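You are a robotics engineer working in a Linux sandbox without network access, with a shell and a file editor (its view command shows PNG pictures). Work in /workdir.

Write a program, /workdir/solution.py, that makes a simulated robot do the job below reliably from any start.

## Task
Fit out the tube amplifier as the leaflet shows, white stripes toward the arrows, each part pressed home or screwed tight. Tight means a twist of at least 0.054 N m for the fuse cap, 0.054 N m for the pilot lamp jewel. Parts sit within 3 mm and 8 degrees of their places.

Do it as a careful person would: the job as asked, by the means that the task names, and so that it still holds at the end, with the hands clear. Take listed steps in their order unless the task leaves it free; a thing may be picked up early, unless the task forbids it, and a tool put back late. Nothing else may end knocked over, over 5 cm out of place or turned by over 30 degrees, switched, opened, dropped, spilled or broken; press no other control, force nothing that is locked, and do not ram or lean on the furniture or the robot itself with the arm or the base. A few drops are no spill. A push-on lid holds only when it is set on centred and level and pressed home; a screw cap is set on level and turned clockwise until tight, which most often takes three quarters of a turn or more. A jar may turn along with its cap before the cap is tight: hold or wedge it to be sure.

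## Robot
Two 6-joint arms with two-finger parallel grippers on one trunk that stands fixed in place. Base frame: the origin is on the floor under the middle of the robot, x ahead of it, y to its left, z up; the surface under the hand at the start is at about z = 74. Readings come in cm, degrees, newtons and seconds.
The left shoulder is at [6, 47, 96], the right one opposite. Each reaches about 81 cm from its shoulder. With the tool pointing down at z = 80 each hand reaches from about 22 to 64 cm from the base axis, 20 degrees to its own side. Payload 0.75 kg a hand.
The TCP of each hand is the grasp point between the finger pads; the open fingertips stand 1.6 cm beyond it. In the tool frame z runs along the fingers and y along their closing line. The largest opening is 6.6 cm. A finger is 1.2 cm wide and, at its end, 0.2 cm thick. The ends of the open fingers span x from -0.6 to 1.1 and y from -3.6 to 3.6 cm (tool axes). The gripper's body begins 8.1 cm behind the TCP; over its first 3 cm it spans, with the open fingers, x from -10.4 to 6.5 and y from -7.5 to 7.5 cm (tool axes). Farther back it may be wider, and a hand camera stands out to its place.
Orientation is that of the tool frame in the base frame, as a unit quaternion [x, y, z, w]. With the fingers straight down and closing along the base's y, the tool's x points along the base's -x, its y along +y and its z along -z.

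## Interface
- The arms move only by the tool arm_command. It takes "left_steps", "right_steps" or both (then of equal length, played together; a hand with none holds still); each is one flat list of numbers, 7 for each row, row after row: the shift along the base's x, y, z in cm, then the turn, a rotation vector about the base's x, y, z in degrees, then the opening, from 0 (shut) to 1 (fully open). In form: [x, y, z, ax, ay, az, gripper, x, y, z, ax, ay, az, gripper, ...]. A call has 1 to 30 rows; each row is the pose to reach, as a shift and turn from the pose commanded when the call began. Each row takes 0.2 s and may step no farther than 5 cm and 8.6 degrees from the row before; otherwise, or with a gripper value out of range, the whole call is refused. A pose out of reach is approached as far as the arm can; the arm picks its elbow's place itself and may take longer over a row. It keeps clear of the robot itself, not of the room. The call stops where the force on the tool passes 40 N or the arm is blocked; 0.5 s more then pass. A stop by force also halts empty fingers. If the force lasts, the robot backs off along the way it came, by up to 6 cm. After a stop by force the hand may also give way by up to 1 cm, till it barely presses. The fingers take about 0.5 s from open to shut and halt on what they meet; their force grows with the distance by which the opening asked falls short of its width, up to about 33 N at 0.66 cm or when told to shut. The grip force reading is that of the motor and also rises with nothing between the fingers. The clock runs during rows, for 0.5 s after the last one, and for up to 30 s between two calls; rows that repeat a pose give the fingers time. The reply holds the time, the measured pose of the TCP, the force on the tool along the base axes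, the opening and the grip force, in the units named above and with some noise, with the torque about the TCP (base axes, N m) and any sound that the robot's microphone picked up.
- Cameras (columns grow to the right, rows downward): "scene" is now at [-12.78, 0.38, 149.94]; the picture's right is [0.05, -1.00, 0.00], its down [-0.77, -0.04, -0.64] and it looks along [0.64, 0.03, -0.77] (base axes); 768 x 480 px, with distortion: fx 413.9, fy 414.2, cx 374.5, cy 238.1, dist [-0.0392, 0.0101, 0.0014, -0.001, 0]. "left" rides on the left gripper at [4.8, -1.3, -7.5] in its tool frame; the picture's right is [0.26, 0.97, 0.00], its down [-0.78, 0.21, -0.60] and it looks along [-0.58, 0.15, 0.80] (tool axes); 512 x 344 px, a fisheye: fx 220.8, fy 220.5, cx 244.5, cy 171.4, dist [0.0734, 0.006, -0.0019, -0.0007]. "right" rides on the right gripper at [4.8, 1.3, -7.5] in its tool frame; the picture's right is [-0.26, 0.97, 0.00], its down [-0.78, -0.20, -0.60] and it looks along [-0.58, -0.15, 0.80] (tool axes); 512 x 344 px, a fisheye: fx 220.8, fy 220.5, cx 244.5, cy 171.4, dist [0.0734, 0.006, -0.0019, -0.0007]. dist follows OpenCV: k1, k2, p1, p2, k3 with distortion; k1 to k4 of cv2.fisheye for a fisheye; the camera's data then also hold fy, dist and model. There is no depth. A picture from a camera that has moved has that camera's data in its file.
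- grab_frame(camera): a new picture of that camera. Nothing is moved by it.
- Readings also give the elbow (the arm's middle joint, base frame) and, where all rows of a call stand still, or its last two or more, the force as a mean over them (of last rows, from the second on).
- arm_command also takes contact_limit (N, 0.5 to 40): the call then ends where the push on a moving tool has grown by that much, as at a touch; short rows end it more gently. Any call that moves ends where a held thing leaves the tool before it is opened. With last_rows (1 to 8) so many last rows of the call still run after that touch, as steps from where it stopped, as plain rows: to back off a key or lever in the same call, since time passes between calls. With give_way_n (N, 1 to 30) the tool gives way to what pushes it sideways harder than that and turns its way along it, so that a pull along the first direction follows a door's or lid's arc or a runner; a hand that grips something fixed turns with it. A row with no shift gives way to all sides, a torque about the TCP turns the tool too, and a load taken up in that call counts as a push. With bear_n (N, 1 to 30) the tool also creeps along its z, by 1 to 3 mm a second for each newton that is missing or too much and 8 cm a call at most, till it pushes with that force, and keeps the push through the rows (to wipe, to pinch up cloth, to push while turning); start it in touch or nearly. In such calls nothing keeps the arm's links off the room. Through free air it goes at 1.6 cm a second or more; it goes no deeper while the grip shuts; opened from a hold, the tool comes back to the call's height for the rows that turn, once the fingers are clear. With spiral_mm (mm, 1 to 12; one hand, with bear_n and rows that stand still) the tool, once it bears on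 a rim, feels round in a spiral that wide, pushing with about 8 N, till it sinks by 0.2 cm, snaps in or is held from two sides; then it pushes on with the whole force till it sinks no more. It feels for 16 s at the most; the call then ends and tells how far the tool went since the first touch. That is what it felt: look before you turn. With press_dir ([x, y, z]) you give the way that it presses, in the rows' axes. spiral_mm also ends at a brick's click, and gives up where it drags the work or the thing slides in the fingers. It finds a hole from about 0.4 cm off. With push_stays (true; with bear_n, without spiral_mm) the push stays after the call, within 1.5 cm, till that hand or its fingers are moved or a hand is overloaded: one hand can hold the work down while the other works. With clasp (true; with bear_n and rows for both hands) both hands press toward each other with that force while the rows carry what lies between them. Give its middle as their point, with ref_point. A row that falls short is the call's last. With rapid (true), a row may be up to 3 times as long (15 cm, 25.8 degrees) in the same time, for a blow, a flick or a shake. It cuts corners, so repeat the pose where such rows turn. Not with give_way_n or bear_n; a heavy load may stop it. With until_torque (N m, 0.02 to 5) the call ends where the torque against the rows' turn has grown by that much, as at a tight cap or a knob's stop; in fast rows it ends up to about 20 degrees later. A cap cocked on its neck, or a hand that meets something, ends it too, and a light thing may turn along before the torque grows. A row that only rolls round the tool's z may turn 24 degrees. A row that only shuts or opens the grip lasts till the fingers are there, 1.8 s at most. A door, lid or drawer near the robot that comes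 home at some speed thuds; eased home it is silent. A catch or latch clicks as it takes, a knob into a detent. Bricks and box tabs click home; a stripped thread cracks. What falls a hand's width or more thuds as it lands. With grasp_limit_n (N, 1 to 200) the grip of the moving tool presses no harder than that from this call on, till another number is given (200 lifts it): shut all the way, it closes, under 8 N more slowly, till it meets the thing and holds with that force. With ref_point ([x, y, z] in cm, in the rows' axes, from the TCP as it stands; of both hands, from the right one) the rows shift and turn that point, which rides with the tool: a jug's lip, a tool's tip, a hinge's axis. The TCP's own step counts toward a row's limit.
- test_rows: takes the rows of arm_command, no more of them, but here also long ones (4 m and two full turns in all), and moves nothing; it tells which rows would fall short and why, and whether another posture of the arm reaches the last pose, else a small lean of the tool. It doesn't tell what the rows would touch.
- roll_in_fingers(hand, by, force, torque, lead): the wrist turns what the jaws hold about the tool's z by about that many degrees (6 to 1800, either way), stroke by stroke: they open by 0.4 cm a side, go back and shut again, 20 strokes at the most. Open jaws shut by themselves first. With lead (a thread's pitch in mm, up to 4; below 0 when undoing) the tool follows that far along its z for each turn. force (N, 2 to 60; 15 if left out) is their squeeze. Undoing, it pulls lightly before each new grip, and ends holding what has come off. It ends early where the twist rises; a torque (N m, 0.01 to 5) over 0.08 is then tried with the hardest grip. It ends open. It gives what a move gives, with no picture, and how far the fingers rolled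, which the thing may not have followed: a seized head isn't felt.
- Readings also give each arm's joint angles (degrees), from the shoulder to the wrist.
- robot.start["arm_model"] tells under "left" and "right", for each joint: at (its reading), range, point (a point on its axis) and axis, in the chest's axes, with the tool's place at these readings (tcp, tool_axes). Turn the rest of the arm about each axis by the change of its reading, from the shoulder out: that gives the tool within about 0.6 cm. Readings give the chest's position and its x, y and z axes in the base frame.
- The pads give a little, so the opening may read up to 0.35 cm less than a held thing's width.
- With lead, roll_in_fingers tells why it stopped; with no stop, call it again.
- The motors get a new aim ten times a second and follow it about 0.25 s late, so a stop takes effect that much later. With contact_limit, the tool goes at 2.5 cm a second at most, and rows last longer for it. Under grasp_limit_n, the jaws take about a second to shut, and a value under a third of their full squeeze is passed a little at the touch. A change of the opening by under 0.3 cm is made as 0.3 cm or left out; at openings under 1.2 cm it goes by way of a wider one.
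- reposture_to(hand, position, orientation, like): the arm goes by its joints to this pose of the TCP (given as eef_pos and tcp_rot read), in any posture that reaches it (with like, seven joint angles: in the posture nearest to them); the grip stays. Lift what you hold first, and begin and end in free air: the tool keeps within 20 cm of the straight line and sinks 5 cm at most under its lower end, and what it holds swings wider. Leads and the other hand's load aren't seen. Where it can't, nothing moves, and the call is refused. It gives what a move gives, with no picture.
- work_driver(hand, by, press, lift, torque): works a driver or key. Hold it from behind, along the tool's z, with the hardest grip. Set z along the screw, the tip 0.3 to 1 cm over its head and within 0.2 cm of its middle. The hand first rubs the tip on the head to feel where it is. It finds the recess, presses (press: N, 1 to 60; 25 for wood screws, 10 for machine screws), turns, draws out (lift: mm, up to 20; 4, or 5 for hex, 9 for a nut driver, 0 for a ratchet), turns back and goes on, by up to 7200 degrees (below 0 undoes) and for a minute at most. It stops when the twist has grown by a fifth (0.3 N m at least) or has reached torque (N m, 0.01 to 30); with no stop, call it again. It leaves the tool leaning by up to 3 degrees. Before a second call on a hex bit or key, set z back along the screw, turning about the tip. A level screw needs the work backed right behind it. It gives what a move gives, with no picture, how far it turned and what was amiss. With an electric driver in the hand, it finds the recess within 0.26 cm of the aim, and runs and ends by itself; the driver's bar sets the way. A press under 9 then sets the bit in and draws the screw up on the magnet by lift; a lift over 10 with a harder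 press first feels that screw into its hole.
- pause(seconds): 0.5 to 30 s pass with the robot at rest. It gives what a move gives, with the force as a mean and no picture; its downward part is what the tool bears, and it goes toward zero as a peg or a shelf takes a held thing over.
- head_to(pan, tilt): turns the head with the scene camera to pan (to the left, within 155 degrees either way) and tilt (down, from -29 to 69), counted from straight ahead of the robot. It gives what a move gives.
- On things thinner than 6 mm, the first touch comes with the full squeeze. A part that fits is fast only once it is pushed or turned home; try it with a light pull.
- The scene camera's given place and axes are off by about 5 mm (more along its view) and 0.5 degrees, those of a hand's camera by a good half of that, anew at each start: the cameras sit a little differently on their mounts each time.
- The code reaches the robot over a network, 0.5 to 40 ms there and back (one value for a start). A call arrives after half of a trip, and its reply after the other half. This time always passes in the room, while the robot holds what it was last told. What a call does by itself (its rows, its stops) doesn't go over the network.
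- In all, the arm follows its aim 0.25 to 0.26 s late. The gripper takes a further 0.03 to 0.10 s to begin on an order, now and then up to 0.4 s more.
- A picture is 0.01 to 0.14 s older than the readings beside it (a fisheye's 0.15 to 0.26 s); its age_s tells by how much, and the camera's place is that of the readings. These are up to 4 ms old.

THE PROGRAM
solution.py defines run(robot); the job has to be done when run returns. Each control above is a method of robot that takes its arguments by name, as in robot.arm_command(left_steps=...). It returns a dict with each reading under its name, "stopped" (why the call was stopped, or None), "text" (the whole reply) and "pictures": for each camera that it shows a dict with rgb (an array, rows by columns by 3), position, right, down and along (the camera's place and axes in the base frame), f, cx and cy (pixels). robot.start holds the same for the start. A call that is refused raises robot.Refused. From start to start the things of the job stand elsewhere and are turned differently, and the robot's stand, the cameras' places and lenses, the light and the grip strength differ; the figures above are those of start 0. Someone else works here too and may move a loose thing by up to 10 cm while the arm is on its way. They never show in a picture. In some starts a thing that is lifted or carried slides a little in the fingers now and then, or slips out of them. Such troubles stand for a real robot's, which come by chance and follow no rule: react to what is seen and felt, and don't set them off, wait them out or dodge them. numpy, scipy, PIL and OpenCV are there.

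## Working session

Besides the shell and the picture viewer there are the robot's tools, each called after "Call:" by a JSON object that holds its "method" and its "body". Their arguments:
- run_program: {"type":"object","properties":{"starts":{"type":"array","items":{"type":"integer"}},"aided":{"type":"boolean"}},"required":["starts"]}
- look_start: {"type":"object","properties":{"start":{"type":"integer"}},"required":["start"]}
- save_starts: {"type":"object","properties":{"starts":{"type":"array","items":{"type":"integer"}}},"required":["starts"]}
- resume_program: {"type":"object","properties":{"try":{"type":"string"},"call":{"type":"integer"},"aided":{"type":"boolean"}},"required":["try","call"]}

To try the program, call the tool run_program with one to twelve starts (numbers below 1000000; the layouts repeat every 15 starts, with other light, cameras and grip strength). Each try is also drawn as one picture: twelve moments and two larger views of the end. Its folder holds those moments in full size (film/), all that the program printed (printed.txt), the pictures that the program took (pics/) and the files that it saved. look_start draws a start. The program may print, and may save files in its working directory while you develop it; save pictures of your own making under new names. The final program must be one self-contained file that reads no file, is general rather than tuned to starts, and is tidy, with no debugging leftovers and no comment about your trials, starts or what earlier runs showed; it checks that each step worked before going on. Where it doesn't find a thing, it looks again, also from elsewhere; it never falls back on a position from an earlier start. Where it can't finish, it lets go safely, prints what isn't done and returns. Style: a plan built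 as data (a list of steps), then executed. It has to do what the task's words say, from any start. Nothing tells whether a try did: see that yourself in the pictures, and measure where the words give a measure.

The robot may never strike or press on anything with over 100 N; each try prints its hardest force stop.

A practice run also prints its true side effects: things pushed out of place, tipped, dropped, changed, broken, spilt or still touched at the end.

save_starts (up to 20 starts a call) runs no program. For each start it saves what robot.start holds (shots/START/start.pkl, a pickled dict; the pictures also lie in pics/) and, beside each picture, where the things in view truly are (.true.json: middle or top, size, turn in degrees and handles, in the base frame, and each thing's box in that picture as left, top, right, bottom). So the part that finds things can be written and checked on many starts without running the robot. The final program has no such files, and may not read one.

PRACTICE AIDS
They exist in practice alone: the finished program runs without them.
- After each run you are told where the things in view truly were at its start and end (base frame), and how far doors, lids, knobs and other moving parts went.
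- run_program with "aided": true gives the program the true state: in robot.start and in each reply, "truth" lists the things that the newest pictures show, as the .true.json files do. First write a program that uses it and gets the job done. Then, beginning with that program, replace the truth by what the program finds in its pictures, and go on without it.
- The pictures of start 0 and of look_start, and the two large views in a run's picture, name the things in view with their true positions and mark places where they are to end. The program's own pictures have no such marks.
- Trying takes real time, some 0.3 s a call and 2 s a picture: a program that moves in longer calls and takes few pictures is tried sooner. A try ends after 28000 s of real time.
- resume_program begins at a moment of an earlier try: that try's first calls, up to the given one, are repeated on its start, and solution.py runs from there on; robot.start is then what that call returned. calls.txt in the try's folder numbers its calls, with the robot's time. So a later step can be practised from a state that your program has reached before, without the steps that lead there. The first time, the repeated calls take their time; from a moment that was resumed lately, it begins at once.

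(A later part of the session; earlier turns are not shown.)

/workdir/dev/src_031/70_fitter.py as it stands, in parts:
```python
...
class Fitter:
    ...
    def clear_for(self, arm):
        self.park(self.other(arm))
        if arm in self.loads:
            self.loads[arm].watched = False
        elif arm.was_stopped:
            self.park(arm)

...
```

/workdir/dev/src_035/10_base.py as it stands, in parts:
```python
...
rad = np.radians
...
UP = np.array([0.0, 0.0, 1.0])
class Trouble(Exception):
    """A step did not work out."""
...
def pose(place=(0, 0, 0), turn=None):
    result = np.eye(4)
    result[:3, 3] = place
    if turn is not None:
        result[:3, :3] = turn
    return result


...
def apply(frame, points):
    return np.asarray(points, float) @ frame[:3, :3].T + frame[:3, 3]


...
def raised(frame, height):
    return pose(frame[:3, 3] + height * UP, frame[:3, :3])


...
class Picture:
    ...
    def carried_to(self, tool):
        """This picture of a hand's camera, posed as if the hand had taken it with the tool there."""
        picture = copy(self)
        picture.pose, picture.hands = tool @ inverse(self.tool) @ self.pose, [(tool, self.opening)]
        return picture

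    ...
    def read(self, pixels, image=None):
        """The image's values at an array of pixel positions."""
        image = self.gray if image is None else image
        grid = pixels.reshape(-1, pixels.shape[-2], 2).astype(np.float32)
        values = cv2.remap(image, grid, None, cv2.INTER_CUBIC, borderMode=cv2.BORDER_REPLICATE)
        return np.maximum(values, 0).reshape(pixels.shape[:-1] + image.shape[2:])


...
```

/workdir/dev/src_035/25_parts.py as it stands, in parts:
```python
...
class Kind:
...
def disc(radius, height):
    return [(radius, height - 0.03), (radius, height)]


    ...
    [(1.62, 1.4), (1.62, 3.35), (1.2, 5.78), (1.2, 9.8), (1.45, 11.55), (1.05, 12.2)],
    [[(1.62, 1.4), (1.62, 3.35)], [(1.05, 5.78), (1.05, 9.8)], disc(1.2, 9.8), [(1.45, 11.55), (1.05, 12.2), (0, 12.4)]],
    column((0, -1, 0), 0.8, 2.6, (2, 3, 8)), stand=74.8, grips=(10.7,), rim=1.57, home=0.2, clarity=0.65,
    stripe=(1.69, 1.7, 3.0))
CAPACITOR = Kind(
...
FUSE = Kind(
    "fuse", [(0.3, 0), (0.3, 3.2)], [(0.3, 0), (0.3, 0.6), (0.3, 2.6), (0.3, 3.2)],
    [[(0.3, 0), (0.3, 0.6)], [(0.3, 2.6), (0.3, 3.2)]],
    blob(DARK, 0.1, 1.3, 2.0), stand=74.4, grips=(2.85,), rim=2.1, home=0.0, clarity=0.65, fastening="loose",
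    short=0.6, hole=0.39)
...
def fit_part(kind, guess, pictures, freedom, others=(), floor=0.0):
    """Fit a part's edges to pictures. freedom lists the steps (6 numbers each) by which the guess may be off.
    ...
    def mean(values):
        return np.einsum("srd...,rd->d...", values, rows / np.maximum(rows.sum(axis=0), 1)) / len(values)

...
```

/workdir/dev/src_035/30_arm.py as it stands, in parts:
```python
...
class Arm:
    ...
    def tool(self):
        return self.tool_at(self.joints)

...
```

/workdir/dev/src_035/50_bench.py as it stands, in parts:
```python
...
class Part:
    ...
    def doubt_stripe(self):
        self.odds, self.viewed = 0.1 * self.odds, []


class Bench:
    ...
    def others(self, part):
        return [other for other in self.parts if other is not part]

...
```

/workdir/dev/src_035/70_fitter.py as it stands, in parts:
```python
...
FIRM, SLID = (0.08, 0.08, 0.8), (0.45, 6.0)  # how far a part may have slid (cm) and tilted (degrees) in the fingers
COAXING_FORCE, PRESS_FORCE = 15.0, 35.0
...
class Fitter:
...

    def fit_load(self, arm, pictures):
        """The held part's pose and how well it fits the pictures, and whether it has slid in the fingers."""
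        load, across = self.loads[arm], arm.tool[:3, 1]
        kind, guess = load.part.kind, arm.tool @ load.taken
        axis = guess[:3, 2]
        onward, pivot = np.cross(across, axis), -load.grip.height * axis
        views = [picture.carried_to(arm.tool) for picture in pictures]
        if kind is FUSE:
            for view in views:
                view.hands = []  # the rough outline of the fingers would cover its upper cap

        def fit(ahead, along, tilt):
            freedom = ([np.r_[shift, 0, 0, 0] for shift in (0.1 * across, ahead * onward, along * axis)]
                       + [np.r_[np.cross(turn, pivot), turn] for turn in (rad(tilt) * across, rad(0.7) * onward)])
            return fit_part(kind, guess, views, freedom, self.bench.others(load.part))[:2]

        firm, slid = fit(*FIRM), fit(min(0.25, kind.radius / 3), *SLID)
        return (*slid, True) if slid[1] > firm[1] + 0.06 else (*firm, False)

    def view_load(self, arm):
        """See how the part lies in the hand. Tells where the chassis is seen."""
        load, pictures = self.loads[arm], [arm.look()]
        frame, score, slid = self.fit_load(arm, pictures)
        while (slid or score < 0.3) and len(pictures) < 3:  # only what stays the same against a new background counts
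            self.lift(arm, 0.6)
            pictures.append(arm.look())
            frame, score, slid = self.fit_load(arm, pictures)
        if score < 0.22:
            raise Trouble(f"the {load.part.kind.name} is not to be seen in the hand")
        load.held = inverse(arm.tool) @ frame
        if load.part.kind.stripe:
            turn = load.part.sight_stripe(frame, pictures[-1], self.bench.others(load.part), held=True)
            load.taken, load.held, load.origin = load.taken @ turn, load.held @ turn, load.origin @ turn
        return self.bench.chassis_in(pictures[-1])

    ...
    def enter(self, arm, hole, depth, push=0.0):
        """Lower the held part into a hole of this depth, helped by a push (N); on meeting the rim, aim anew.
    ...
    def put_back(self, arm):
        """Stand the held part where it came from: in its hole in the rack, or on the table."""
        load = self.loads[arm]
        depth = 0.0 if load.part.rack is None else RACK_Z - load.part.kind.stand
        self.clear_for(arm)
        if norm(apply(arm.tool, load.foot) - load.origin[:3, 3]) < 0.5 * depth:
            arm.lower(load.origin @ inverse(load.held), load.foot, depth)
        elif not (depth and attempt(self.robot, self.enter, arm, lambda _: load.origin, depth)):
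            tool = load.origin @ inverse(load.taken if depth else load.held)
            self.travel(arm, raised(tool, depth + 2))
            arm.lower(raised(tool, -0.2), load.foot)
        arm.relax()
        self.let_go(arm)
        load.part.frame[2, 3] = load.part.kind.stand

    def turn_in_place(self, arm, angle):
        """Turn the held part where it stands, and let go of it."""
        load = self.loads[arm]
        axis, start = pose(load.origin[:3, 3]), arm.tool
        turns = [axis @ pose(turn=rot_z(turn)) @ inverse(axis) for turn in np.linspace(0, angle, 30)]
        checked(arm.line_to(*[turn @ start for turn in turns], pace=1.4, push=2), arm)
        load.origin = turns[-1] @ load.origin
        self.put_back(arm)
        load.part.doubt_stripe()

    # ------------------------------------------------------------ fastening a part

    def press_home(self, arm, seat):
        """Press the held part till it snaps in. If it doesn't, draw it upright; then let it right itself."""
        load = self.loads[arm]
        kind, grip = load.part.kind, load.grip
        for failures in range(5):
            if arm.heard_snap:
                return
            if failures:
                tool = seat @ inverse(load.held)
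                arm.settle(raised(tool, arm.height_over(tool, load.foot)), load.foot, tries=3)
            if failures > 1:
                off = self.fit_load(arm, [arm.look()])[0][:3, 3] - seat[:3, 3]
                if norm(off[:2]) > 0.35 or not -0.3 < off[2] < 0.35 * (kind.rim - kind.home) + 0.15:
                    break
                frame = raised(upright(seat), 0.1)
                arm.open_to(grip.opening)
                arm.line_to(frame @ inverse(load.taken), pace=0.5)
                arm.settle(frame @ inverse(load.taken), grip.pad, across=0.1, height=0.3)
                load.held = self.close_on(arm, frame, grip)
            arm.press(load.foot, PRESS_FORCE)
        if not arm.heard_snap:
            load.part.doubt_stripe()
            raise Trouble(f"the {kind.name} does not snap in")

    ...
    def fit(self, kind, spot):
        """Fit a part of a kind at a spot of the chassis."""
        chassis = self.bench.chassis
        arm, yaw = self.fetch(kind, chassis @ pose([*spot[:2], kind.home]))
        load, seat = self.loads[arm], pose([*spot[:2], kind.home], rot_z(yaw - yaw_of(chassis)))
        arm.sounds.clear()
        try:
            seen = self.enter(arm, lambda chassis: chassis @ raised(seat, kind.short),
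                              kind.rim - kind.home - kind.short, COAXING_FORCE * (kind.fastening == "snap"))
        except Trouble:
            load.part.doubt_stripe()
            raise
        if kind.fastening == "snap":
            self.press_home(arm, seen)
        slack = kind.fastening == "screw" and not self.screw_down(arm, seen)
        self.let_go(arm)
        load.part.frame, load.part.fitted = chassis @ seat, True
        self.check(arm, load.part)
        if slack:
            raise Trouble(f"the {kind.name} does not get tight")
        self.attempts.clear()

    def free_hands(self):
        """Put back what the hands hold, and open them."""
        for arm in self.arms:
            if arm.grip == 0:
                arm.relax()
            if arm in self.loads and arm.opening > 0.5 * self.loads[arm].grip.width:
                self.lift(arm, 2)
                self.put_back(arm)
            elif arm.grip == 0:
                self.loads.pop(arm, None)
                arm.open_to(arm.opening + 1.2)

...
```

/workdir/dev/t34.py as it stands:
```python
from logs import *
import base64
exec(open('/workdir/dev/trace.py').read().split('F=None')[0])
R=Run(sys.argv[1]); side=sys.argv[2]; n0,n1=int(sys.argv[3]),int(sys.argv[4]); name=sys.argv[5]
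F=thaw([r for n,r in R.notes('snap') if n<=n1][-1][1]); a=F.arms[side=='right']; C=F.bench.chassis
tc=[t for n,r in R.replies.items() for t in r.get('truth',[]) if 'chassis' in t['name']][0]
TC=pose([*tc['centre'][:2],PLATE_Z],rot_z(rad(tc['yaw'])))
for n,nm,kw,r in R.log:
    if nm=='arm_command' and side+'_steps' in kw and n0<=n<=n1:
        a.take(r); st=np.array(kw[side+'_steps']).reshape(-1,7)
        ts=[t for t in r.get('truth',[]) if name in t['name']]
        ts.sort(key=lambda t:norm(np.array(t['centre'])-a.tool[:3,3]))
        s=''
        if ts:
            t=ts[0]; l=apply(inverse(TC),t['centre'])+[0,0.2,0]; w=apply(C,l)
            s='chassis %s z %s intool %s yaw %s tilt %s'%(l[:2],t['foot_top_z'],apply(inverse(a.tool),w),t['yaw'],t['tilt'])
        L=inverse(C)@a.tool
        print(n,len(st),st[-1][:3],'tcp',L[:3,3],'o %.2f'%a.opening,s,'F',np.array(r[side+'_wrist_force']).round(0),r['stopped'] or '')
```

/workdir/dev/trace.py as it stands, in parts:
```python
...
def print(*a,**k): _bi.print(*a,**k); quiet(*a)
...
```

```bash
cd /workdir; sed -n 228,240p runs/034_start82/calls.txt | cut -c1-250; python3 dev/t34.py 034_start82 right 230 238 capac; grep -l "left the tool" runs/*/trace.txt runs/*/printed.txt
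```

```text
228 358.7 s arm_command
229 359.8 s arm_command
230 360.9 s arm_command
231 362.4 s arm_command
232 364.8 s arm_command
233 366.7 s arm_command
234 367.6 s arm_command
235 369.1 s arm_command
236 374.5 s arm_command
237 375.2 s reposture_to
238 376.2 s head_to
239 376.2 s grab_frame
240 384.0 s arm_command
230 3 [0.46 0.13 2.5 ] tcp [40.75 13.16  3.66] o 4.58 chassis [41.  12.8] z [74.8, 83.7] intool [ 1.61 -0.27  3.74] yaw -135.0 tilt 0 F [ 8.  1. -6.] 
231 4 [0. 0. 0.] tcp [40.83 13.15  3.69] o 3.36 chassis [41.1 12.8] z [74.8, 83.7] intool [ 1.58 -0.28  3.68] yaw -135.0 tilt 0 F [6. 1. 0.] 
232 9 [0.01 0.05 3.32] tcp [40.82 13.09  6.6 ] o 3.36 chassis [41.1 12.7] z [77.7, 86.7] intool [ 1.6  -0.29  3.69] yaw -135.0 tilt 0 F [-3. -1. -9.] 
233 23 [-12.72  26.69   2.92] tcp [40.75 13.03 14.4 ] o 0.00 chassis [40.7 12.7] z [74.8, 83.7] intool [ 4.9  -0.03 13.97] yaw -135.0 tilt 0 F [-0.  0.  0.] stopped in row 4 (right hand): the held thing left the tool; the commanded pose is now the measured one
234 2 [0. 0. 0.] tcp [40.75 13.03 14.4 ] o 0.00 chassis [40.7 12.7] z [74.8, 83.7] intool [ 4.9  -0.03 13.97] yaw -135.0 tilt 0 F [-0. -0. -0.] 
235 4 [0. 0. 0.] tcp [40.7  13.02 14.41] o 1.20 chassis [40.7 12.7] z [74.8, 83.7] intool [ 4.89 -0.11 13.98] yaw -135.0 tilt 0 F [-0. -0. -1.] 
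236 24 [-40.02 -10.04   9.29] tcp [ 50.49 -26.32  25.03] o 1.20 chassis [40.7 12.7] z [74.8, 83.7] intool [-39.3    9.16  25.23] yaw -135.0 tilt 0 F [ 9. -0.  4.] 
runs/023_start49/trace.txt
runs/024_start53/trace.txt
runs/026_start53/trace.txt
runs/034_start81/trace.txt
runs/034_start82/trace.txt
runs/023_start49/printed.txt
runs/024_start53/printed.txt
runs/026_start53/printed.txt
runs/034_start82/printed.txt
```

```bash
cd /workdir; for r in 023_start49 024_start53 026_start53 034_start81; do echo == $r; grep -B5 -A3 "left the tool" runs/$r/trace.txt | cut -c1-190 | head -12; done; cat runs/034_start82/printed.txt | tail -20 | cut -c1-300; ls runs/034_start82
```

```text
== 023_start49
[660] roll 1 8 -19.5 pad [-0.19 -0.05  1.12] M [0.09, 0.03, 0.01] F [-4.8  4.9  7.9] open 1.94 gf 33.2 
[663]    see [-15.09  -8.8    0.04] yaw 89.1 tilt [1.  0.3] 0.21
[668] roll 2 0 -19.6 pad [0.01 0.29 0.96] M [0.1, 0.18, 0.1] F [ 8.5 -6.4 -2.8] open 2.35 gf 33.3 
[669] roll 2 1 -18.6 pad [0.3  0.44 0.95] M [0.17, 0.27, 0.33] F [ 14.1 -11.5  -1.6] open 2.35 gf 32.8 
[670] roll 2 2 -19.3 pad [0.79 0.42 0.95] M [0.22, 0.2, 0.11] F [ 15.9 -12.1  -3.5] open 2.30 gf 33.4 
   [671] stopped in row 5 (left hand): the held thing left the tool; the commanded pose is now the measured one
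[671] roll 2 3 -18.8 pad [1.94 0.7  1.07] M [0.02, -0.03, -0.03] F [-0.8 -0.5  0.7] open 0.00 gf 22.7 stopped in row 5 (left hand): the held thing left the tool; the commanded pose is now th
[672] roll 2 4 -19.7 pad [ 2.14 -0.07  1.28] M [0.04, 0.02, 0.01] F [-9.4  9.4 -0.2] open 0.00 gf 23.1 
[673] roll 2 5 -19.7 pad [ 2.   -0.96  1.5 ] M [0.05, -0.09, 0.0] F [-10.2   9.4   1. ] open 0.00 gf 22.1 
[674] roll 2 6 -20.2 pad [ 1.44 -1.8   2.03] M [-0.14, -0.34, 0.0] F [-13.2  10.3   0.2] open 0.00 gf 22.8 
== 024_start53
[201]    see [-15.    -9.01   0.45] yaw 87.1 tilt [-0.  -0.1] 0.56 False
[205] roll 6 0 -52.9 pad [0.18 0.09 1.11] M [-0.33, -0.36, 0.17] F [-6.1  7.4  0. ] open 2.03 gf 9.4 
[206] roll 6 1 -54.1 pad [ 0.05 -0.06  1.11] M [0.0, 0.08, 0.25] F [ 4.2 -5.6 -1. ] open 2.10 gf 11.1 
[207] roll 6 2 -54.0 pad [-0.05  0.27  1.1 ] M [0.36, 0.35, 0.26] F [ 6.6 -6.2  5.3] open 2.13 gf 9.6 
[211]    see [-15.03  -9.02   0.42] yaw 87.1 tilt [-0.1 -0.1] 0.62 False
   [215] stopped in row 5 (left hand): the held thing left the tool; the commanded pose is now the measured one
[215] roll 7 0 -24.3 pad [0.08 0.11 1.09] M [0.23, 0.26, 0.0] F [ 4.2 -3.7  0.8] open 2.13 gf 9.5 stopped in row 5 (left hand): the held thing left the tool; the commanded pose is now the me
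[216] roll 7 1 -82.7 pad [-0.03 -0.02  1.45] M [-0.28, -0.31, 0.13] F [-7.2  8.2 -7.1] open 2.13 gf 9.2 
[217] roll 7 2 -54.0 pad [-0.03  0.17  1.73] M [-0.27, -0.27, 0.07] F [-8.1 10.6 -5.9] open 2.13 gf 9.4 
   [218] stopped in row 2 (left hand): the held thing left the tool; the commanded pose is now the measured one
[221]    see [-15.    -9.02   0.37] yaw 87.1 tilt [-0.  -0.1] 0.50 False
[228] roll 8 0 -53.5 pad [0.06 0.01 1.62] M [0.41, 0.32, 0.14] F [-0.6 -0.5  3.7] open 2.10 gf 8.9 
== 026_start53
[65] jewel 20 0.00: -67.2 twist 0.071 sd 0.015 pad [-0.24 -0.05  1.68] M [-0.27, -0.24, 0.04] F [-10.8   9.3  -1.6] open 2.10 gf 19.3 
[68]    see [-15.01  -9.01   0.45] yaw 87.1 tilt [-0.  -0.1] 0.59 False
   [74] stopped in row 3 (left hand): the torque grew by the amount asked; the commanded pose is now the measured one
[82] jewel 20 0.08: -11.6 twist -0.010 sd 0.033 pad [0.03 0.12 1.39] M [0.07, 0.14, 0.01] F [ 2.8 -1.7  0. ] open 2.06 gf 18.1 
[85]    see [-14.99  -9.04   0.49] yaw 87.1 tilt [ 0.1 -0.2] 0.51 False
   [92] stopped in row 14 (left hand): the held thing left the tool; the commanded pose is now the measured one
[100] jewel 26 0.00: -69.2 twist -0.002 sd 0.018 pad [-1.03 -0.99  2.03] M [0.08, 0.09, -0.01] F [ 2.4 -2.7  0.9] open 0.00 gf 0.0 
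[103]    see [-15.01  -9.01   0.44] yaw 87.1 tilt [-0. -0.] 0.75 True
   [109] stopped in row 4 (left hand): the torque grew by the amount asked; the commanded pose is now the measured one
--
[120]    see [-14.99  -9.02   0.5 ] yaw 87.1 tilt [ 0.1 -0.1] 0.50 False
[133] jewel 200 0.00: -67.2 twist 0.083 sd 0.032 pad [-1.   -0.17  1.12] M [-0.15, -0.35, 0.04] F [-16.1   8.9   0.5] open 1.75 gf 32.8 
== 034_start81
[1200]   stroke head -32 twist 0.001 [26, 61, 10, -22, 14, -38, -46] open 2.11 pad off [-0.11  0.08  0.02] 
[1213]   stroke head -33 twist 0.013 [60, 59, 57, 61, 17, -58, -12, -85] open 2.11 pad off [ 0.    0.01 -0.06] 
[1225]   stroke head -33 twist 0.020 [60, 110, 84, -11, -15, -40, -47] open 2.07 pad off [-0.01  0.01 -0.13] 
[1239]   stroke head -32 twist 0.023 [-7, 24, 58, 47, -35, -35, 35, 97] open 2.11 pad off [ 0.05 -0.05  0.01] 
[1251]   stroke head -32 twist 0.078 [21, 194, 97, 73, 37, 47, 77] open 2.11 pad off [-0.05  0.05 -0.2 ] 
   [1265] stopped in row 5 (left hand): the held thing left the tool; the commanded pose is now the measured one
[1266]   stroke head -32 twist 0.117 [123, 121, 83, 57, 138, 169, 62, 178] open 0.0 pad off [-1.59  0.38 -0.21] STOP
[1281]   stroke head -32 twist 0.122 [153, 243, 118, 159, 27, 92, 57] open 2.11 pad off [-0.13  0.11 -0.2 ] 
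[1285]  END fit 0.88 [-0.01  0.01  0.09] tilt 0.3 marks None 
fit: the right arm was stopped: stopped in row 4 (right hand): the held thing left the tool; the commanded pose is now the measured one
fit: the knob is not where it was
All parts are fitted.
real time 1758, cpu 62, calls 1019
calls.txt
film
film.png
log.pkl
pics
printed.txt
solution.py
trace.txt
```

```bash
cd /workdir; python3 - <<'E'
import re
p='src/70_fitter.py'; s=open(p).read()
old=s[s.index("    def fit_load(self"):s.index("    def view_load(self")]
new='''    def fit_load(self, arm, pictures):
        """The held part's pose and how well it fits the pictures, and whether it has slid in the fingers."""
        load, across = self.loads[arm], arm.tool[:3, 1]
        kind, views = load.part.kind, [picture.carried_to(arm.tool) for picture in pictures]
        if kind is FUSE:
            for view in views:
                view.hands = []  # the rough outline of the fingers would cover its upper cap

        def fit(held, ahead, along, tilt):
            guess = arm.tool @ held
            onward, foot = np.cross(across, guess[:3, 2]), guess[:3, 3] - apply(arm.tool, load.grip.pad)
            freedom = ([np.r_[shift, 0, 0, 0] for shift in (0.1 * across, ahead * onward, along * guess[:3, 2])]
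                       + [np.r_[np.cross(turn, foot), turn] for turn in (rad(tilt) * across, rad(0.7) * onward)])
            return fit_part(kind, guess, views, freedom, self.bench.others(load.part))[:2]

        firm = fit(load.taken, *FIRM)
        starts = [load.taken, load.held] + [load.taken @ pose(-sunk * UP) for sunk in (0.8, 1.6, 2.4)
                                            if sunk < kind.height - load.grip.height]
        slid = max((fit(held, min(0.25, kind.radius / 3), *SLID) for held in starts), key=lambda entry: entry[1])
        return (*slid, True) if slid[1] > firm[1] + 0.06 else (*firm, False)

'''
s=s.replace(old,new); open(p,'w').write(s)
E
cd dev; cat > t61.py <<'E'
import pickle,numpy as np
np.set_printoptions(precision=2,suppress=True,linewidth=220)
out=pickle.load(open('t59.pkl','rb'))
for name in dict.fromkeys(o[0] for o in out):
    C=[o for o in out if o[0]==name and abs(o[5][2])<.5 and o[4]<=2]
    for lab,pen in (('near only',9),('all',0),('pen.03',.03)):
        E=[];n=0
        for o in C:
            b=max([(sc-pen*(i>0),e) for i,(sc,e,t) in enumerate(o[7])],key=lambda x:x[0])
            if b[0]>o[6][0]+.06: E.append(b[1]); n+=1
            else: E.append(o[6][1])
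        E=np.array(E); print(name,lab,len(C),'slid',n,'rms',np.sqrt((E**2).mean(0)),'max',abs(E).max(0))
E
python3 t61.py
```

```text
power tube near only 194 slid 9 rms [0.05 0.08 0.17] max [0.19 0.3  0.46]
power tube all 194 slid 9 rms [0.05 0.08 0.17] max [0.19 0.3  0.46]
power tube pen.03 194 slid 9 rms [0.05 0.08 0.17] max [0.19 0.3  0.46]
rectifier near only 48 slid 1 rms [0.04 0.07 0.11] max [0.09 0.2  0.19]
rectifier all 48 slid 1 rms [0.04 0.07 0.11] max [0.09 0.2  0.19]
rectifier pen.03 48 slid 1 rms [0.04 0.07 0.11] max [0.09 0.2  0.19]
capacitor near only 96 slid 5 rms [0.05 0.08 0.14] max [0.18 0.2  0.39]
capacitor all 96 slid 6 rms [0.05 0.08 0.14] max [0.18 0.2  0.39]
capacitor pen.03 96 slid 5 rms [0.05 0.08 0.14] max [0.18 0.2  0.39]
preamp tube near only 137 slid 9 rms [0.05 0.08 0.07] max [0.11 0.2  0.39]
preamp tube all 137 slid 11 rms [0.05 0.08 0.07] max [0.11 0.22 0.39]
preamp tube pen.03 137 slid 10 rms [0.05 0.08 0.07] max [0.11 0.2  0.39]
fuse near only 62 slid 0 rms [0.04 0.07 0.05] max [0.11 0.19 0.13]
fuse all 62 slid 0 rms [0.04 0.07 0.05] max [0.11 0.19 0.13]
fuse pen.03 62 slid 0 rms [0.04 0.07 0.05] max [0.11 0.19 0.13]
shield near only 136 slid 1 rms [0.04 0.09 0.04] max [0.11 0.19 0.11]
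shield all 136 slid 1 rms [0.04 0.09 0.04] max [0.11 0.19 0.11]
shield pen.03 136 slid 1 rms [0.04 0.09 0.04] max [0.11 0.19 0.11]
knob near only 108 slid 1 rms [0.06 0.06 0.05] max [0.14 0.15 0.18]
knob all 108 slid 1 rms [0.06 0.06 0.05] max [0.14 0.15 0.18]
knob pen.03 108 slid 1 rms [0.06 0.06 0.05] max [0.14 0.15 0.18]
```

```bash
cd /workdir; awk '/===== fuse cap/{f=1} /===== shield/{f=0} f{print}' runs/035_start92/trace.txt | cut -c1-170 | head -70
```

```text
[405] ===== fuse cap (5.8, -4.4)
[406] choose right [ 48.9  -16.07  74.  ] cost 14.4 h 1.8 lean 42 head 126 turn -102  
[409]  locate 1 True 0.69 [ 49.06 -16.19] 
[412]  locate 1 True 0.71 [ 49.04 -16.22] 
[412]  locate 2 True 0.67 [ 49.05 -16.2 ] 
[415]  lower h 0.10 off [0.07 0.  ] rot [ 0.1 -0.3 -0.1] F [-9.9, -4.6, 4.5]
[416]  took opening 1.98 of 2.00 pad off [0.09 0.01 0.07]
[420]  view fits 0.70 0.73  moved [ 0.04  0.01 -0.06] marks 10 at [ 5.98 -4.25  4.58] yaw -17.3 tilt [-0.1 -0.3] 
[422]  view fits 0.77 0.77  moved [-0.02  0.03 -0.06] marks 16 at [ 5.8  -4.49  3.65] yaw -17.3 tilt [0.3 0.2] 
[428]  lower h 0.85 off [0.14 0.25] rot [ 0.8 -0.5  0.1] F [-1.5, -1.7, 6.3]
[433]  view fits 0.69 0.70  moved [-0.    0.03 -0.05] marks 18 at [ 5.76 -4.44  3.47] yaw -17.0 tilt [-0.2 -0.2] 
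[437]  lower h 0.99 off [0.03 0.24] rot [ 0.3 -0.1  0.1] F [-4.8, -5.7, 3.8]
[442]  view fits 0.75 0.75  moved [ 0.01  0.03 -0.06] marks 16 at [ 5.81 -4.33  3.65] yaw -16.9 tilt [0.2 0.3] 
[449]  lower h 0.03 off [-0.17  0.06] rot [-0.1  1.   0.2] F [-2.2, -2.8, 4.5]
[452]   stroke head 0 twist 0.038 [21, 55] open 2.0 pad off [-0.12 -0.04  0.21] 
[462]   stroke head 0 twist 0.050 [18, 65, 65] open 2.0 pad off [-0.07 -0.   -0.06] 
[469]   stroke head -0 twist -0.016 [-9, -22] open 1.98 pad off [-0.18 -0.04 -0.03] 
[477]   stroke head -0 twist -0.019 [-31, -45, 17] open 2.02 pad off [-0.06 -0.04 -0.05] 
[484]   stroke head -0 twist -0.021 [-76, 34] open 2.0 pad off [-0.14 -0.03  0.09] 
[494]   stroke head 0 twist -0.007 [-42, -17, 39] open 2.02 pad off [-0.12 -0.03  0.02] 
[500]   stroke head -0 twist -0.002 [-48, 44] open 1.98 pad off [-0.07 -0.01  0.06] 
[507]   stroke head -0 twist -0.002 [-11, -29, 33] open 2.05 pad off [-0.06 -0.04  0.08] 
[514]   stroke head -0 twist 0.028 [27, 28] open 2.0 pad off [-0.03 -0.03  0.09] 
[522]   stroke head 0 twist -0.005 [-1, -26, 12] open 2.02 pad off [-0.05 -0.05  0.05] 
[532]   stroke head -0 twist -0.015 [-19, -10] open 1.98 pad off [-0.13 -0.03 -0.12] 
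[540]   stroke head 0 twist 0.017 [-39, 37, 54] open 2.05 pad off [-0.06 -0.05  0.01] 
[548]   stroke head 0 twist -0.017 [-70, 37] open 1.98 pad off [-0.07 -0.03  0.16] 
[557]   stroke head -0 twist 0.029 [-39, 78, 48] open 2.02 pad off [-0.04 -0.03  0.01] 
[563]   stroke head 0 twist 0.023 [-1, 48] open 1.98 pad off [-0.12 -0.01  0.08] 
[571]   stroke head 0 twist -0.007 [-64, 21, 22] open 2.05 pad off [-0.04 -0.04 -0.06] 
[577]   stroke head -0 twist -0.011 [-18, -4] open 2.0 pad off [ 0.05 -0.06  0.15] 
[584]   stroke head 0 twist 0.039 [-17, 19, 116] open 2.02 pad off [ 0.02 -0.02  0.06] 
[591]   stroke head 0 twist -0.011 [-69, 47] open 1.98 pad off [-0.14 -0.02  0.02] 
[600]   stroke head 0 twist 0.027 [-8, -15, 105] open 2.02 pad off [-0.15 -0.03 -0.01] 
[610]   stroke head 0 twist -0.032 [-39, -24] open 2.0 pad off [-0.07 -0.02  0.05] 
[618]   stroke head 0 twist 0.011 [-43, -9, 85] open 2.02 pad off [-0.07 -0.02 -0.01] 
[624]   stroke head 0 twist 0.056 [36, 74] open 1.98 pad off [-0.07 -0.02  0.13] 
[632]   stroke head 0 twist 0.015 [-28, -32, 106] open 2.02 pad off [-0.16 -0.03 -0.02] 
[640]   stroke head -0 twist 0.014 [-46, 73] open 2.02 pad off [ 0.03 -0.03  0.21] 
[647]   stroke head 0 twist 0.003 [-46, 33, 21] open 2.02 pad off [-0.03 -0.02  0.03] 
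[657]   stroke head -0 twist 0.001 [-44, 45] open 1.98 pad off [-0.14 -0.03  0.02] 
[666]   stroke head -0 twist -0.002 [-38, -8, 39] open 2.02 pad off [-0.06 -0.01  0.02] 
[672]   stroke head -0 twist -0.018 [-82, 47] open 2.02 pad off [-0.07 -0.02  0.14] 
[683]   stroke head 0 twist -0.003 [-79, 4, 66] open 2.02 pad off [ 0.09 -0.03  0.1 ] 
[689]   stroke head -0 twist -0.016 [-72, 40] open 1.98 pad off [-0.06 -0.03  0.08] 
[698]   stroke head 1 twist 0.063 [58, -6, 136] open 2.02 pad off [-0.04 -0.04  0.21] 
[705]   stroke head 1 twist 0.170 [113, 226] open 2.0 pad off [-0.05 -0.05 -0.01] 
[713]   stroke head 1 twist 0.085 [46, 31, 176] open 2.0 pad off [-0.01 -0.03 -0.02] 
[722]   stroke head 1 twist 0.146 [84, 207] open 2.0 pad off [ 0.07 -0.04  0.25] 
[730]   stroke head 1 twist 0.051 [-1, -28, 182] open 2.0 pad off [ 0.04 -0.05 -0.03] 
[739]   stroke head 1 twist 0.056 [-34, 146] open 2.0 pad off [ 0.02 -0.03  0.02] 
[746]   stroke head 1 twist 0.118 [63, 77, 212] open 2.0 pad off [-0.04 -0.04 -0.01] 
[753]   stroke head 1 twist 0.077 [8, 144] open 2.0 pad off [-0.13 -0.04 -0.05] 
[764]   stroke head 1 twist 0.107 [119, 56, 145] open 2.0 pad off [-0.07 -0.04  0.02] 
[770]   stroke head 1 twist 0.107 [22, 191] open 2.0 pad off [ 0.02 -0.03  0.03] 
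[779]   stroke head 1 twist 0.105 [54, 51, 208] open 2.0 pad off [-0.04 -0.04 -0.02] 
[785]   stroke head 1 twist 0.098 [51, 143] open 2.0 pad off [-0.1  -0.02  0.07] 
[792]   stroke head 1 twist 0.131 [105, 97, 188] open 2.0 pad off [-0.05 -0.02  0.02] 
[798]   stroke head 1 twist 0.145 [127, 162] open 2.0 pad off [-0.07 -0.03  0.  ] 
[809]   stroke head 1 twist 0.066 [-28, 74, 152] open 2.0 pad off [ 0.01 -0.04  0.1 ] 
[813]  END fit 0.60 [-0.01  0.01  0.02] tilt 0.2 marks 19 
```

```bash
cd /workdir; awk '/^\[6[3-6][0-9]\]|^ *\[6[3-6][0-9]\]/{print}' runs/035_start89/trace.txt | cut -c1-220 | head -24; echo; awk '/===== capacitor/{f=1} /===== fuse/{f=0} f{print}' runs/035_start88/trace.txt | grep -v locate | cut -c1-170 | head -30
```

```text
[648]  lower h 0.96 off [ 0.1  -0.24] rot [-2.9 -3.1  0.3] F [-1.8, 3.7, 12.8]
   [655] stops so far: 1, the hardest at 42 N | stopped in row 4 (left hand): the force on the tool passed its limit at 42 N (the readings are from after the stop); the commanded pose is now the measured one
[656]  pressed [-0.44 -4.72 -0.55] yaw -122.8 tilt [-2.1 -1.4] []
   [657] stops so far: 2, the hardest at 42 N | stopped in row 3 (left hand): the force on the tool passed its limit at 40 N (the readings are from after the stop); the commanded pose is now the measured one
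   [662] heard: snap | stops so far: 2, the hardest at 42 N
[663]  pressed [-0.27 -4.54 -0.85] yaw -123.9 tilt [-1.1 -1.3] ['snap']
[666]  END fit 0.74 [-0.02  0.03 -0.06] tilt 0.3 marks 23 TRUE d [-0.02 -0.21  0.  ] yaw 164 tilt 0
[666] ===== shield (-5.8, -4.4)
[669] choose left [35.08 24.18 74.  ] cost 0.1 h 4.6 lean 24 head 174 turn -204  

[246] ===== capacitor (14.5, 1.0)
[251] choose right [ 64.22 -39.79  74.8 ] cost 0.0 h 7.4 lean 18 head -24 turn 67 sure 15.9 views 0 
[259]  lower h -0.08 off [-0.18 -0.05] rot [-0.5  0.6  0.1] F [-12.4, -2.9, 3.2]
[261]  took opening 3.38 of 3.42 pad off [ 0.04  0.02 -0.06]
[264]   stripe -1 turn -1 sure 15.6
[264]  view fits 0.58 0.60  moved [0.02 0.02 0.11] marks 19 at [14.38  1.18  4.05] yaw -0.6 tilt [ 0.4 -0.5] TRUE d [-0.   -0.13 -0.25] yaw 0 tilt 0
[268]   stripe 1 turn 1 sure 15.9
[268]  view fits 0.50 0.59 0.57 0.59 own moved [-0.03  0.02  0.17] marks 20 at [14.7   0.94  3.57] yaw 0.9 tilt [-0.1  0.2] TRUE d [-0.03 -0.01 -0.27] yaw 1 tilt 1
[282]  lower h 0.78 off [0.47 0.38] rot [0.1 0.7 0. ] F [2.9, 2.3, 14.2]
[286]   stripe -1 turn -1 sure 15.6
[286]  view fits 0.63 0.63  moved [-0.39 -0.26  0.18] marks 19 at [14.83  0.57  2.87] yaw -0.6 tilt [-2.4  3.1] TRUE d [-0.18  0.17 -0.47] yaw -1 tilt 5
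[296]  lower h 0.77 off [0.37 0.31] rot [ 0.1  0.1 -0.1] F [-15.4, -8.2, 6.9]
[304]   stripe -1 turn -1 sure 14.8
[304]  view fits 0.38 0.64 0.39 0.64 0.64 0.64 own moved [-0.6  -0.43  0.19] marks 18 at [14.74  0.74  3.83] yaw -1.2 tilt [-1.4  2.1] TRUE d [-0.18  0.1  -0.43] yaw -1 t
[318]  lower h 0.70 off [0.22 0.14] rot [ 0.3  0.5 -0.2] F [-4.7, -1.3, 13.0]
   [322] heard: snap
[323]  pressed [14.58  0.72  0.43] yaw 0.1 tilt [-0.1  1. ] ['snap']
[326]  END fit 0.59 [-0.06 -0.02  0.25] tilt 0.2 marks 19 TRUE d [-0.04 -0.16  0.  ] yaw 0 tilt 1
[326] ===== capacitor (12.2, -4.4)
[326] choose right [ 67.35 -27.17  74.8 ] cost 0.2 h 5.8 lean 24 head 24 turn -13 sure 12.5 views 2 
[332]  lower h -0.12 off [-0.12 -0.08] rot [-0.3  0.5 -0.2] F [-12.8, -4.1, 3.0]
[336]  took opening 3.35 of 3.42 pad off [ 0.2   0.08 -0.26]
[339]   stripe 1 turn 1 sure 12.5
[339]  view fits 0.68 0.68  moved [0.15 0.09 0.01] marks 12 at [12.08 -4.35  4.04] yaw 1.2 tilt [ 0.1 -0.2] TRUE d [ 0.1  -0.09 -0.14] yaw 0 tilt 0
[341]   stripe -1 turn -1 sure 12.5
[341]  view fits 0.66 0.66  moved [0.16 0.05 0.03] marks 11 at [12.28 -4.44  2.87] yaw -0.9 tilt [-0.1 -0.3] TRUE d [-0.   -0.11 -0.07] yaw -1 tilt 0
[348]  lower h 1.26 off [0.17 0.02] rot [-0.3 -0.  -0.1] F [-4.2, -2.6, 8.0]
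[352]  pressed [12.17 -4.44  0.72] yaw -0.1 tilt [-0.3  0.1] []
   [357] heard: snap
[358]  pressed [12.29 -4.94  0.3 ] yaw -0.4 tilt [-0.4  0.7] ['snap']
```

```bash
cd /workdir; python3 - <<'E'
p='src/70_fitter.py'; s=open(p).read()
def rep(a,b):
    global s
    assert s.count(a)==1,a
    s=s.replace(a,b)
rep('''        load.part.frame[2, 3] = load.part.kind.stand

''','''        load.part.frame[2, 3] = load.part.kind.stand
        load.part.doubt_stripe()

''')
rep('''        self.put_back(arm)
        load.part.doubt_stripe()

''','''        self.put_back(arm)

''')
rep('''            load.part.doubt_stripe()
            raise Trouble(f"the {kind.name} does not snap in")''','''            raise Trouble(f"the {kind.name} does not snap in")''')
rep('''        try:
            seen = self.enter(arm, lambda chassis: chassis @ raised(seat, kind.short),
                              kind.rim - kind.home - kind.short, COAXING_FORCE * (kind.fastening == "snap"))
        except Trouble:
            load.part.doubt_stripe()
            raise
''','''        seen = self.enter(arm, lambda chassis: chassis @ raised(seat, kind.short),
                          kind.rim - kind.home - kind.short, COAXING_FORCE * (kind.fastening == "snap"))
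''')
rep('''                self.loads.pop(arm, None)
                arm.open_to''','''                if arm in self.loads:
                    self.loads.pop(arm).part.doubt_stripe()
                arm.open_to''')
open(p,'w').write(s)
p='src/25_parts.py'; s=open(p).read()
rep('''    [[(1.62, 1.4), (1.62, 3.35)], [(1.05, 5.78), (1.05, 9.8)], disc(1.2, 9.8), [(1.45, 11.55), (1.05, 12.2), (0, 12.4)]],
''','''    [[(1.62, 1.4), (1.62, 3.35)], [(1.05, 5.78), (1.05, 9.8)], disc(1.2, 9.8),
     [(1.45, 11.55), (1.05, 12.2), (0, 12.4)]],
''')
open(p,'w').write(s)
E
awk 'length>120{print FILENAME": "FNR}' src/*.py; cat dev/go_on.py; cat dev/harness.py; ./build.sh dev/trace.py dev/go_on.py
```

```text
_execute=execute
def execute(fitter,plan):
    return [f for st in plan for f in _execute(fitter,[st])]


# ---- development harness
import pickle as _pickle, traceback as _tb, time as _time, zlib as _zlib
np.set_printoptions(precision=2,suppress=True,linewidth=200)
class _Rec:
    def __init__(s,r):
        s._r=r; s.start=r.start; s.Refused=r.Refused; s.n=0; s.truth=r.start.get('truth'); s.f=open('log.pkl','wb'); s._put('start',{},r.start)
    def _put(s,name,kw,rep):
        rep=dict(rep); rep['pictures']={c:{**p,'rgb':None} for c,p in rep.get('pictures',{}).items()}
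        _pickle.dump((s.n,name,kw,rep),s.f); s.f.flush()
    def note(s,name,obj): _pickle.dump((s.n,'note:'+name,None,obj),s.f); s.f.flush()
    def __getattr__(s,name):
        def f(**kw):
            s.n+=1; rep=getattr(s._r,name)(**kw); s._put(name,kw,rep)
            if name!='grab_frame' and extras(rep).replace('stops so far','').count(':')>int('stops so far' in rep['text']) and 'truth' not in extras(rep): quiet('   [%d]'%s.n,extras(rep)[:300])
            if 'truth' in rep: s.truth=rep['truth']
            return rep
        return f
    def __reduce__(s): return (int,())
def extras(rep):
    std=('eef_pos','tcp_rot','wrist_force','moment','opening','finger_force','joint angles','elbow','chest','head pan','clock','joints allow','mean force')
    return ' | '.join(l for l in rep['text'].split('\n') if not any(k in l.split(':')[0] for k in std))
_run=run
def run(robot):
    r=_Rec(robot); t=_time.time()
    try: _run(r)
    except Exception: print(_tb.format_exc())
    print('real time %.0f, cpu %.0f, calls %d'%(_time.time()-t,_time.process_time(),r.n))
```

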